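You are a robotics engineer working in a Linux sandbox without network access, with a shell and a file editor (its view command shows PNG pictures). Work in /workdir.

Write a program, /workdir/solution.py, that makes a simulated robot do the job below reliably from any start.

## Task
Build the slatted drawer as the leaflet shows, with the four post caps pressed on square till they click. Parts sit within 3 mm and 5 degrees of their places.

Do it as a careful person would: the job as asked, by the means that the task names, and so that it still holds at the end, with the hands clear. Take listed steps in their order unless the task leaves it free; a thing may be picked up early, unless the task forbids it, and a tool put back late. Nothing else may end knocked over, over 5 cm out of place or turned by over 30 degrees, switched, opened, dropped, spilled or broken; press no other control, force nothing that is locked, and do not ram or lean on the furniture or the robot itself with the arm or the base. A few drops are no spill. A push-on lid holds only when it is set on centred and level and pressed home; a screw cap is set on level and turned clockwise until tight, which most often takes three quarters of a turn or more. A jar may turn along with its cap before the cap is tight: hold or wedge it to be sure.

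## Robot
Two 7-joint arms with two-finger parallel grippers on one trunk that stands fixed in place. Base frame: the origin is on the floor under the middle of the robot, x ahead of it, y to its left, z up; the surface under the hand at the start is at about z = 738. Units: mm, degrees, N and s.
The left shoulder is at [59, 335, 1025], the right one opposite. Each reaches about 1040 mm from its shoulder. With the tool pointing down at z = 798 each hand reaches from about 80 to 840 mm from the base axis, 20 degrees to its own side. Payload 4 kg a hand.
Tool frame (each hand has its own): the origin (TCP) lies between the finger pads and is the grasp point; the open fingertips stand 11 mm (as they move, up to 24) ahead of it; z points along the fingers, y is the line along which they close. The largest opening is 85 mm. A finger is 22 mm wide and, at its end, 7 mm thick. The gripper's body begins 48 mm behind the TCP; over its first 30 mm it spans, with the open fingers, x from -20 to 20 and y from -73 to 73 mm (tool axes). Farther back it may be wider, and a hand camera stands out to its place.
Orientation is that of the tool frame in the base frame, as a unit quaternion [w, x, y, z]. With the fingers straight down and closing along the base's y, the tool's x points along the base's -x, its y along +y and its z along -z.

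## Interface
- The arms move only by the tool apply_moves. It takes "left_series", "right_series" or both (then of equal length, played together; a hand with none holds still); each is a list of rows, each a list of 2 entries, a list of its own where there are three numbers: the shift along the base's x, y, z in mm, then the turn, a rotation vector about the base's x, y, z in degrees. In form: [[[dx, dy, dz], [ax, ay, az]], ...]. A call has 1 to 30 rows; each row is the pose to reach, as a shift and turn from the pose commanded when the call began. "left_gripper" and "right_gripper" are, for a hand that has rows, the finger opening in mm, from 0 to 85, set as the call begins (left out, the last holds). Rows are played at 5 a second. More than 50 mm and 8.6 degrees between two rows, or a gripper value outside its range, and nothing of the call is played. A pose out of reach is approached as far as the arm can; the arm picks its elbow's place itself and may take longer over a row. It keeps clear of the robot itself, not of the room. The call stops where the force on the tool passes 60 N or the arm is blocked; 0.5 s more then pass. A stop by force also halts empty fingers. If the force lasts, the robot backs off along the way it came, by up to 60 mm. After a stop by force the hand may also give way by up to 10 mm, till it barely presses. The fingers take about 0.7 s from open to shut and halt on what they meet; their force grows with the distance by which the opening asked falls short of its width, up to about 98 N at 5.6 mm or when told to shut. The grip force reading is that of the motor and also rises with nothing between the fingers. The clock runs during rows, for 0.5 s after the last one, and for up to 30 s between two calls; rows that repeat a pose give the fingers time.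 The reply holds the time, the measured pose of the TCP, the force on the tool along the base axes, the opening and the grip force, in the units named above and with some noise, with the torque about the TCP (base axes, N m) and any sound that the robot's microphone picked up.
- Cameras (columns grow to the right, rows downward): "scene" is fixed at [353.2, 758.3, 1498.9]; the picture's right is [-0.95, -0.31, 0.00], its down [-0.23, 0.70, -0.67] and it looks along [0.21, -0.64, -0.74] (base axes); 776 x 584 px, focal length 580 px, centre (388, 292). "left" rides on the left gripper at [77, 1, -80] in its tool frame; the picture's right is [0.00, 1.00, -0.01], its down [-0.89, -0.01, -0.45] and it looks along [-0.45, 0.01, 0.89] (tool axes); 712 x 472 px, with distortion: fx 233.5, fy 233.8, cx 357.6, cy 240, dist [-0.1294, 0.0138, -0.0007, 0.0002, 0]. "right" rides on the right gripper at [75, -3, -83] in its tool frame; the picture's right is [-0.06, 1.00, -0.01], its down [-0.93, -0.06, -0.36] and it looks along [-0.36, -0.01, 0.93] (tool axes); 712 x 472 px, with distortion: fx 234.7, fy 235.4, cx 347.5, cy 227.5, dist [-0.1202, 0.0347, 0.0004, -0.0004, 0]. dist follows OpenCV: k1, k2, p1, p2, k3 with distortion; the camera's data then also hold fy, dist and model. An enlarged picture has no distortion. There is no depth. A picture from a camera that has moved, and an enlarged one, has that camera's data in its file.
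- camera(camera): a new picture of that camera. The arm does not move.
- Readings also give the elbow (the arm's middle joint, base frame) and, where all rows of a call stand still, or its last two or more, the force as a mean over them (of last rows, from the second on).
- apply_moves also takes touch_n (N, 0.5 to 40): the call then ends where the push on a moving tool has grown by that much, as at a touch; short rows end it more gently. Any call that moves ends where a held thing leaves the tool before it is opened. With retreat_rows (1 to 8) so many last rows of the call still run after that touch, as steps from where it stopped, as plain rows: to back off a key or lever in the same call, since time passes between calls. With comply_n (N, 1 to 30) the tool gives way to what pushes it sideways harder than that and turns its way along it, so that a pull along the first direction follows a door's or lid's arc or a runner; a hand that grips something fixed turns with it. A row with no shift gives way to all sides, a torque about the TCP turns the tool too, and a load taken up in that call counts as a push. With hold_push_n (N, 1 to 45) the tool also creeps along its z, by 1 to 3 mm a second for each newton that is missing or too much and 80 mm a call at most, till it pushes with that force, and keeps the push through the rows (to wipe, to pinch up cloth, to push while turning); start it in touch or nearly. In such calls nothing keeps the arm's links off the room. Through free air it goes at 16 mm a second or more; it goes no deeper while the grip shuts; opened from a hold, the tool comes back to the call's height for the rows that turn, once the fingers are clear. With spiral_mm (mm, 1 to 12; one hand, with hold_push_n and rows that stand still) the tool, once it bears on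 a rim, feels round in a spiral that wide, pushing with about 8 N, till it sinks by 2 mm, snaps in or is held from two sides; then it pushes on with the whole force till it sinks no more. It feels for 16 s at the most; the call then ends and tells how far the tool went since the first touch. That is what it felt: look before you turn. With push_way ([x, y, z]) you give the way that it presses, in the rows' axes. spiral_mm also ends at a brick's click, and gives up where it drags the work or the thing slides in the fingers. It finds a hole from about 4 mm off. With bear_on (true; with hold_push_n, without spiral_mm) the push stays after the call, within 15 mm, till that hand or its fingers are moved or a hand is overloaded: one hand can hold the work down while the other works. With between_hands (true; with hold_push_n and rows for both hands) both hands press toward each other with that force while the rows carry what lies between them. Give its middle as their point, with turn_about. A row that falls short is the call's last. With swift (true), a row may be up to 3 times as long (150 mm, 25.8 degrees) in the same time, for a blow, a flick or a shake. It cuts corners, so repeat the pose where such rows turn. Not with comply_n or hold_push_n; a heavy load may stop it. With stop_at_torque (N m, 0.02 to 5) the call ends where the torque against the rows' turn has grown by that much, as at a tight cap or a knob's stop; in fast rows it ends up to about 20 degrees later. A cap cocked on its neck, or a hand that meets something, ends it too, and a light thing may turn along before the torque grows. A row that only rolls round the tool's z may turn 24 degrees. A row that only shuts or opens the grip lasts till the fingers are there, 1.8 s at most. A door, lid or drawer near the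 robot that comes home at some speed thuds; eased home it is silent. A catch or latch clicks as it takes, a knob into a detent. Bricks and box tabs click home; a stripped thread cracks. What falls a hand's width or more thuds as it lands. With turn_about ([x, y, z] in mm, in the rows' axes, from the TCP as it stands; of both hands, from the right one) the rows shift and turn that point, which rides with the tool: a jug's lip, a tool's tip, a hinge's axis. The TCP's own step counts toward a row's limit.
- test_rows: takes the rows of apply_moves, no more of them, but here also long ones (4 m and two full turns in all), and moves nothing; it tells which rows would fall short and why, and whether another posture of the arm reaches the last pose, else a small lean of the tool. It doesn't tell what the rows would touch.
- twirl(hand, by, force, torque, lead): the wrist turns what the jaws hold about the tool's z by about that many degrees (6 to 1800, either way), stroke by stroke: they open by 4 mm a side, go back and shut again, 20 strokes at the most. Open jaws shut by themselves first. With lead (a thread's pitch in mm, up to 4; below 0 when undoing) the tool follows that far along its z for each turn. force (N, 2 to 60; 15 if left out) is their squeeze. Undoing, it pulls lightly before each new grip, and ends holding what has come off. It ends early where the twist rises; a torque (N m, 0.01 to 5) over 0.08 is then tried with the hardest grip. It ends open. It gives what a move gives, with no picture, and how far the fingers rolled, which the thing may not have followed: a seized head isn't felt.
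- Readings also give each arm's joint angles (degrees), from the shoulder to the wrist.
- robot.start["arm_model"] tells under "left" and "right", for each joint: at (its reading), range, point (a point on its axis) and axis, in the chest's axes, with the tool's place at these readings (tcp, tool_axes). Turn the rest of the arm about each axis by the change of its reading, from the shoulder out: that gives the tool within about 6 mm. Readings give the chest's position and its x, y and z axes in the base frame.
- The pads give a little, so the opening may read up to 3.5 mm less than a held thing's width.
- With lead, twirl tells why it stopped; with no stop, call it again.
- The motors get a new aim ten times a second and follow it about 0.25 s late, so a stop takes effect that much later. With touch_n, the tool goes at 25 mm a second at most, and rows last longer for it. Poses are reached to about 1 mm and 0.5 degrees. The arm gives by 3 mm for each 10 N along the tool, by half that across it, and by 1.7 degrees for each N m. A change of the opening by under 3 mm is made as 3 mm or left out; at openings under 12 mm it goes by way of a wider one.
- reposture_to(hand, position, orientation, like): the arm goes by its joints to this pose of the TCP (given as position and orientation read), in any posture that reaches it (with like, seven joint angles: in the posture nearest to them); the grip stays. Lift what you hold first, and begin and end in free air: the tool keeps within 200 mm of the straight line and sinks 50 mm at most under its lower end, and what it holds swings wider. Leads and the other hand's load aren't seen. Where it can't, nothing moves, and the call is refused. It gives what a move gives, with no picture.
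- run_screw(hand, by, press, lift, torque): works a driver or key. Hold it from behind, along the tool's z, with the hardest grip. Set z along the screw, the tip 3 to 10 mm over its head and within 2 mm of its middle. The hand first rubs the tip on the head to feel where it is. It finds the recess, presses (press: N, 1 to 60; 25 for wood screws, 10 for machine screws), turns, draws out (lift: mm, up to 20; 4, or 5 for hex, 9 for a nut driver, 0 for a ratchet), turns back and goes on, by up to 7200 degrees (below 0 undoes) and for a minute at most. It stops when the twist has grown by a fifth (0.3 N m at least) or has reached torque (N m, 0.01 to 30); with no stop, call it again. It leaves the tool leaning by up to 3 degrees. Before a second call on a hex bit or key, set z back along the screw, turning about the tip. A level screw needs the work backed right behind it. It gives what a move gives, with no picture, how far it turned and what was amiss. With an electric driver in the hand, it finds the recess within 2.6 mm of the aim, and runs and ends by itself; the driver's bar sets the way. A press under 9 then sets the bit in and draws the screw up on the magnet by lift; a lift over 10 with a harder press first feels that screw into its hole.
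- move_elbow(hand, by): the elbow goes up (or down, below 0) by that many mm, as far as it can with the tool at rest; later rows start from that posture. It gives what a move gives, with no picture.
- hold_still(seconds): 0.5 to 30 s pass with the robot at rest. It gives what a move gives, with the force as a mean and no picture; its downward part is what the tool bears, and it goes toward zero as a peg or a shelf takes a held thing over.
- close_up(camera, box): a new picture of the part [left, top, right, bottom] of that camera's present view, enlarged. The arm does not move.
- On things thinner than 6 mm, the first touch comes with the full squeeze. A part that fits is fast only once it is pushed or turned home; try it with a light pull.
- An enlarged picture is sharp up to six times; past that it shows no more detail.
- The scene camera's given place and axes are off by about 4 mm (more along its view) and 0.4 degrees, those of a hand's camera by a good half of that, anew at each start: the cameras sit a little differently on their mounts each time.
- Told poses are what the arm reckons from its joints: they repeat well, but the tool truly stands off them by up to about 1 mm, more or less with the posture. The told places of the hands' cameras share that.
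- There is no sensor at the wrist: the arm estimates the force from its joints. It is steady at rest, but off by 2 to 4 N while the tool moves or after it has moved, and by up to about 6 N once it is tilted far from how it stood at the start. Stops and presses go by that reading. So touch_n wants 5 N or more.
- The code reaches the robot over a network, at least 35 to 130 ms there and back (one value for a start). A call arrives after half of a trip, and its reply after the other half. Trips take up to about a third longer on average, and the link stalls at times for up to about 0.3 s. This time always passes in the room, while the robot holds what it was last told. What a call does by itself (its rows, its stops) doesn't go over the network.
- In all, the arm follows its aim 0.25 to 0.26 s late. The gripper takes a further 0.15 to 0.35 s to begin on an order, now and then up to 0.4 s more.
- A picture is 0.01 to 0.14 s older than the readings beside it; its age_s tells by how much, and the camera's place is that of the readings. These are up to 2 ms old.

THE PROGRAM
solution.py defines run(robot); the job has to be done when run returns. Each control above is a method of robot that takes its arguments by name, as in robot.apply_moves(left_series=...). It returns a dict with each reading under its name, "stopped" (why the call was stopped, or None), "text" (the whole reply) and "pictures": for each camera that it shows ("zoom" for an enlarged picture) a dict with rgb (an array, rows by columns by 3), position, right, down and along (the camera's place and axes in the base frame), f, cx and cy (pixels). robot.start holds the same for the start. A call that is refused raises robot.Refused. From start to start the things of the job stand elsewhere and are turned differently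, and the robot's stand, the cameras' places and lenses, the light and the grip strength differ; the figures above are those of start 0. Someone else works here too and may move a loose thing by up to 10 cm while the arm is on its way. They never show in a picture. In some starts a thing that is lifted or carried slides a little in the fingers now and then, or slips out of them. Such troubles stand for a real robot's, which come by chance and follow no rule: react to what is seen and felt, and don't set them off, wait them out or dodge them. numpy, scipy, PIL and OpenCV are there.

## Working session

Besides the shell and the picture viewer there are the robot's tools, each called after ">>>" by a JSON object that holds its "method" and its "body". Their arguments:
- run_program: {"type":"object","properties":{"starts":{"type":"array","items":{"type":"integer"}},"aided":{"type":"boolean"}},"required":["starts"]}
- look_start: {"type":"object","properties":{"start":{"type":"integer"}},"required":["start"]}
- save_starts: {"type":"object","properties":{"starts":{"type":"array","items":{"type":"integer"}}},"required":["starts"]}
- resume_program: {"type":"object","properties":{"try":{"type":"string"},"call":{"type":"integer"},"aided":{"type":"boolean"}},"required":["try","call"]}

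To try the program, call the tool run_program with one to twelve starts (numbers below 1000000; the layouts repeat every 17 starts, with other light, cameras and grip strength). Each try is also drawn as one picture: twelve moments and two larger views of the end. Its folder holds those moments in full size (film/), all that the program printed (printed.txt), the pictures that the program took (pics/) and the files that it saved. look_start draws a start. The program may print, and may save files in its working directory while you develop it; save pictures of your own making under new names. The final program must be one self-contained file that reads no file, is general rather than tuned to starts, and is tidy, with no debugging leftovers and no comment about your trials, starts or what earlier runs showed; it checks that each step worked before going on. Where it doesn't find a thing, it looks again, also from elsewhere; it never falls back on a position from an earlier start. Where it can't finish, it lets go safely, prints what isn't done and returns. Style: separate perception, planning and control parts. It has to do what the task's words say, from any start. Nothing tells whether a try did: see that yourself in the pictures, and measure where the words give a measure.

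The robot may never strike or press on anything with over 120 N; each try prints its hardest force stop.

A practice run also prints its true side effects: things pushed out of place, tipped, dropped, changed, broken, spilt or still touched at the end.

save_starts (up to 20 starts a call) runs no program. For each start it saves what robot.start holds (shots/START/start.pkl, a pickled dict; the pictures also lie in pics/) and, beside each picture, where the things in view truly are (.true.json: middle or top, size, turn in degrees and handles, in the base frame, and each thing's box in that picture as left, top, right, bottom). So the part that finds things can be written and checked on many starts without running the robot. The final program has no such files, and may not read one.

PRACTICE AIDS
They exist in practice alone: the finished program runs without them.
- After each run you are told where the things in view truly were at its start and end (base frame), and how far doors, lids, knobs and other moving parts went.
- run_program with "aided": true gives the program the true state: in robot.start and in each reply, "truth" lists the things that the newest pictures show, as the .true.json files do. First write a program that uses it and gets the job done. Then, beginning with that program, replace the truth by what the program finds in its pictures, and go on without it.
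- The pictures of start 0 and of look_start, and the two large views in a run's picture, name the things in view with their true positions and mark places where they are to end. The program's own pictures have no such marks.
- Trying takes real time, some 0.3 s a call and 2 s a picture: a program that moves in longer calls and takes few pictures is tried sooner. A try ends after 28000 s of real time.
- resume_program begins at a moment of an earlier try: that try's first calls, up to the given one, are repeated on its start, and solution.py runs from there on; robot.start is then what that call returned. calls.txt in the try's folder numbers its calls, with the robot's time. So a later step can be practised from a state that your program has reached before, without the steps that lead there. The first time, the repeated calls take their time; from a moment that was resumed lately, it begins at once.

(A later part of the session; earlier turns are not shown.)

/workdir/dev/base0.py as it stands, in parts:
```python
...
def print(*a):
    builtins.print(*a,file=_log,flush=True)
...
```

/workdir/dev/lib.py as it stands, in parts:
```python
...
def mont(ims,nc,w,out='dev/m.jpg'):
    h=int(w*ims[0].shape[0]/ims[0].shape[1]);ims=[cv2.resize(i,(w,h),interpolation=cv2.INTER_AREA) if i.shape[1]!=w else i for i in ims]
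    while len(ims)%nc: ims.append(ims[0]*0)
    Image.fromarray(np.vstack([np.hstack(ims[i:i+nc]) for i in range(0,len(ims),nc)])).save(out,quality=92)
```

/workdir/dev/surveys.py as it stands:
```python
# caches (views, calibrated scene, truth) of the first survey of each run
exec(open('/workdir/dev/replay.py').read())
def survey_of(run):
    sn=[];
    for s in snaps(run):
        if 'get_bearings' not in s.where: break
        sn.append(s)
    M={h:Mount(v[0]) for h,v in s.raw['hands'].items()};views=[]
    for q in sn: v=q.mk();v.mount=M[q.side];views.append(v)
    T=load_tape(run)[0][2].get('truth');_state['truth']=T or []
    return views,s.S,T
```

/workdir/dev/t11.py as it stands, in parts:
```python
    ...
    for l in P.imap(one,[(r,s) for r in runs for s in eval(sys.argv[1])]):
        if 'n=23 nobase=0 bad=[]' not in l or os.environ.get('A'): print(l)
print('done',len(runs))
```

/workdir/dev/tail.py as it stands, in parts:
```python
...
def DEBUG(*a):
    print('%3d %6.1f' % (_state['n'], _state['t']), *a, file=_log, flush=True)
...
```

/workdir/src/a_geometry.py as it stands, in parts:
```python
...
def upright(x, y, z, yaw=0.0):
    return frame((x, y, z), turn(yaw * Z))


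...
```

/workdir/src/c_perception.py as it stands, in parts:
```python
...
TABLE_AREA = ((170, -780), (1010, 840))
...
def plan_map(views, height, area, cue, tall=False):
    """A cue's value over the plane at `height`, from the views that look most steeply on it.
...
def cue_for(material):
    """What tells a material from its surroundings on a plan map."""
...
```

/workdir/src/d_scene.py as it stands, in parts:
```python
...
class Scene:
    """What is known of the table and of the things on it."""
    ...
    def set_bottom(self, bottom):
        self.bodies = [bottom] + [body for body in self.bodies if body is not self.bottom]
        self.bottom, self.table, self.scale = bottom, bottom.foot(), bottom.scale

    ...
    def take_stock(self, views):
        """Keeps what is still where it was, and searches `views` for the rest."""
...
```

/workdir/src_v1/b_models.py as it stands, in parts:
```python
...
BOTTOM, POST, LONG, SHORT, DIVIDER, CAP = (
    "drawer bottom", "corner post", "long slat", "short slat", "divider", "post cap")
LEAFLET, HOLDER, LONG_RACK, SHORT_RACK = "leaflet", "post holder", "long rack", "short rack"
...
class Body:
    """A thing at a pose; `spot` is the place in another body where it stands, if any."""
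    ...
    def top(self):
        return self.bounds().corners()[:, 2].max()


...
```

View /workdir/start0/pics/000_scene.png

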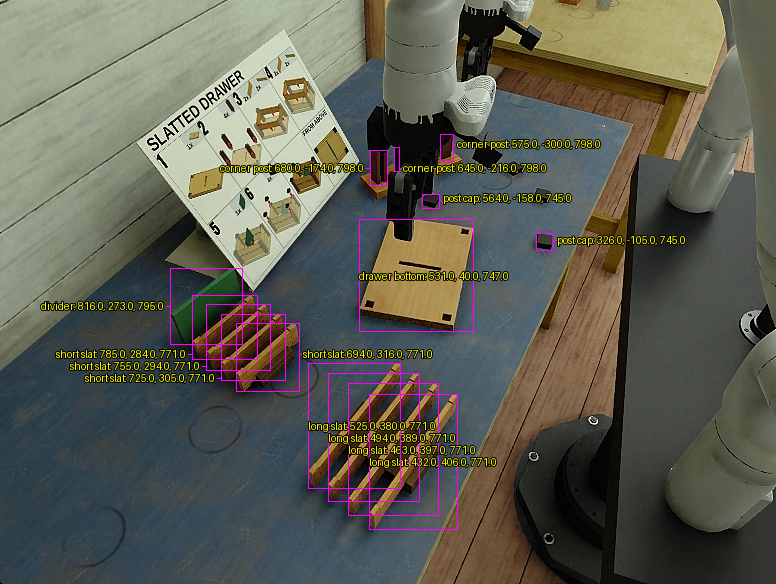

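```bash
cd /workdir && sed -i 's/n=23 nobase/n=22 nobase/' dev/t11.py && cat > dev/t12.py <<'E'
exec(open('/workdir/dev/surveys.py').read())
ims=[]
for run in sys.argv[1:]:
    views,S0,T=survey_of(run);L=[];DEBUG=lambda *a:L.append(a)
    S=Scene();S.set_bottom(S0.bottom);S.bodies+=[b for b in S0.bodies if b.kind==LEAFLET];S.take_stock(views)
    print(run,[t['centre'] for t in T if t['name']==CAP])
    for l in L:
        if l[0]=='find' and l[1]==CAP: print(*l[2:])
    model=Body(CAP,upright(0,0,S.table),S.scale)
    v,c=plan_map(views,model.top(),TABLE_AREA,cue_for('black'))
    rgb=np.dstack([plan_map(views,model.top(),TABLE_AREA,lambda r,w:r[...,k])[0] for k in range(3)])
    a=np.uint8(np.clip(rgb*1.3,0,255));b=np.uint8(np.dstack([v]*3)*255)
    cv2.polylines(a,[np.int32((S.outline-TABLE_AREA[0])/2)[:,::-1]],True,(255,0,0))
    ims+=[a[::-1,::-1],b[::-1,::-1]]
mont(ims,2,810)
E
OMP_NUM_THREADS=1 python3 dev/t12.py 011_start13 011_start4
```

```text
011_start13 [[658.0, -217.0, 756.0], [487.0, -449.0, 756.0]]
[ 658. -216.  762.] 20 0.97 0.96 [0.2 0.2]
[ 490. -448.  762.] 60 0.98 0.97 [0.3 0.2]
[1006.   90.  762.] 70 0.24 0.21 [0.7 0.9]
[760. -74. 762.] 70 0.34 0.25 [0.2 0.4]
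[ 776. -666.  762.] 20 0.22 0.17 [1.  1.1]
[ 346. -220.  762.] 40 0.99 0.98 [0.3 0.2]
[ 812. -776.  762.] 30 0.44 0.34 [0.6 1.3]
[ 490. -696.  762.] 80 0.64 0.6 [0.7 0.5]
[ 750. -188.  762.] 10 0.32 0.27 [0.3 0.3]
[ 658. -738.  762.] 70 0.66 0.62 [0.8 0.7]
[880.  -4. 762.] 30 0.3 0.3 [0.6 0.4]
[ 556. -712.  762.] 0 0.64 0.63 [0.5 0.7]
[322.  -8. 762.] 80 0.53 0.37 [0.3 0.3]
[ 198. -446.  762.] 10 0.52 0.48 [0.5 0.3]
[ 952. -498.  762.] 80 0.5 0.32 [0.5 0.9]
[ 200. -422.  762.] 20 0.5 0.46 [0.5 0.3]
[312. -50. 762.] 70 0.54 0.44 [0.3 0.3]
[ 836. -454.  762.] 0 0.24 0.22 [0.9 0.6]
011_start4 [[302.0, -359.0, 750.0], [257.0, -265.0, 750.0]]
[ 540. -482.  757.] 70 0.99 0.98 [0.3 0.3]
[440. 166. 757.] 30 0.45 0.44 [0.2 0.2]
[452. 280. 757.] 60 0.55 0.43 [0.3 0.3]
[436. 136. 757.] 10 0.37 0.35 [0.2 0.2]
[642. 170. 757.] 70 0.51 0.49 [0.3 0.4]
[190.  64. 757.] 80 0.43 0.35 [0.2 0.4]
[ 174. -444.  757.] 20 0.46 0.38 [0.7 0.4]
[188.  16. 757.] 80 0.42 0.36 [0.2 0.4]
[718. 300. 757.] 10 0.4 0.36 [0.4 0.4]
[ 264. -266.  757.] 0 0.98 0.96 [0.2 0.2]
[188. -28. 757.] 10 0.38 0.34 [0.5 0.3]
[190.  90. 757.] 80 0.45 0.4 [0.2 0.4]
[188. -54. 757.] 70 0.39 0.38 [0.2 0.5]
[360. 172. 757.] 60 0.42 0.38 [0.3 0.3]
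[186. -80. 757.] 70 0.38 0.37 [0.2 0.4]
[454. 308. 757.] 60 0.43 0.35 [0.4 0.3]
[412. 286. 757.] 60 0.6 0.43 [0.5 0.4]
[192. 114. 757.] 0 0.46 0.42 [0.4 0.3]
```

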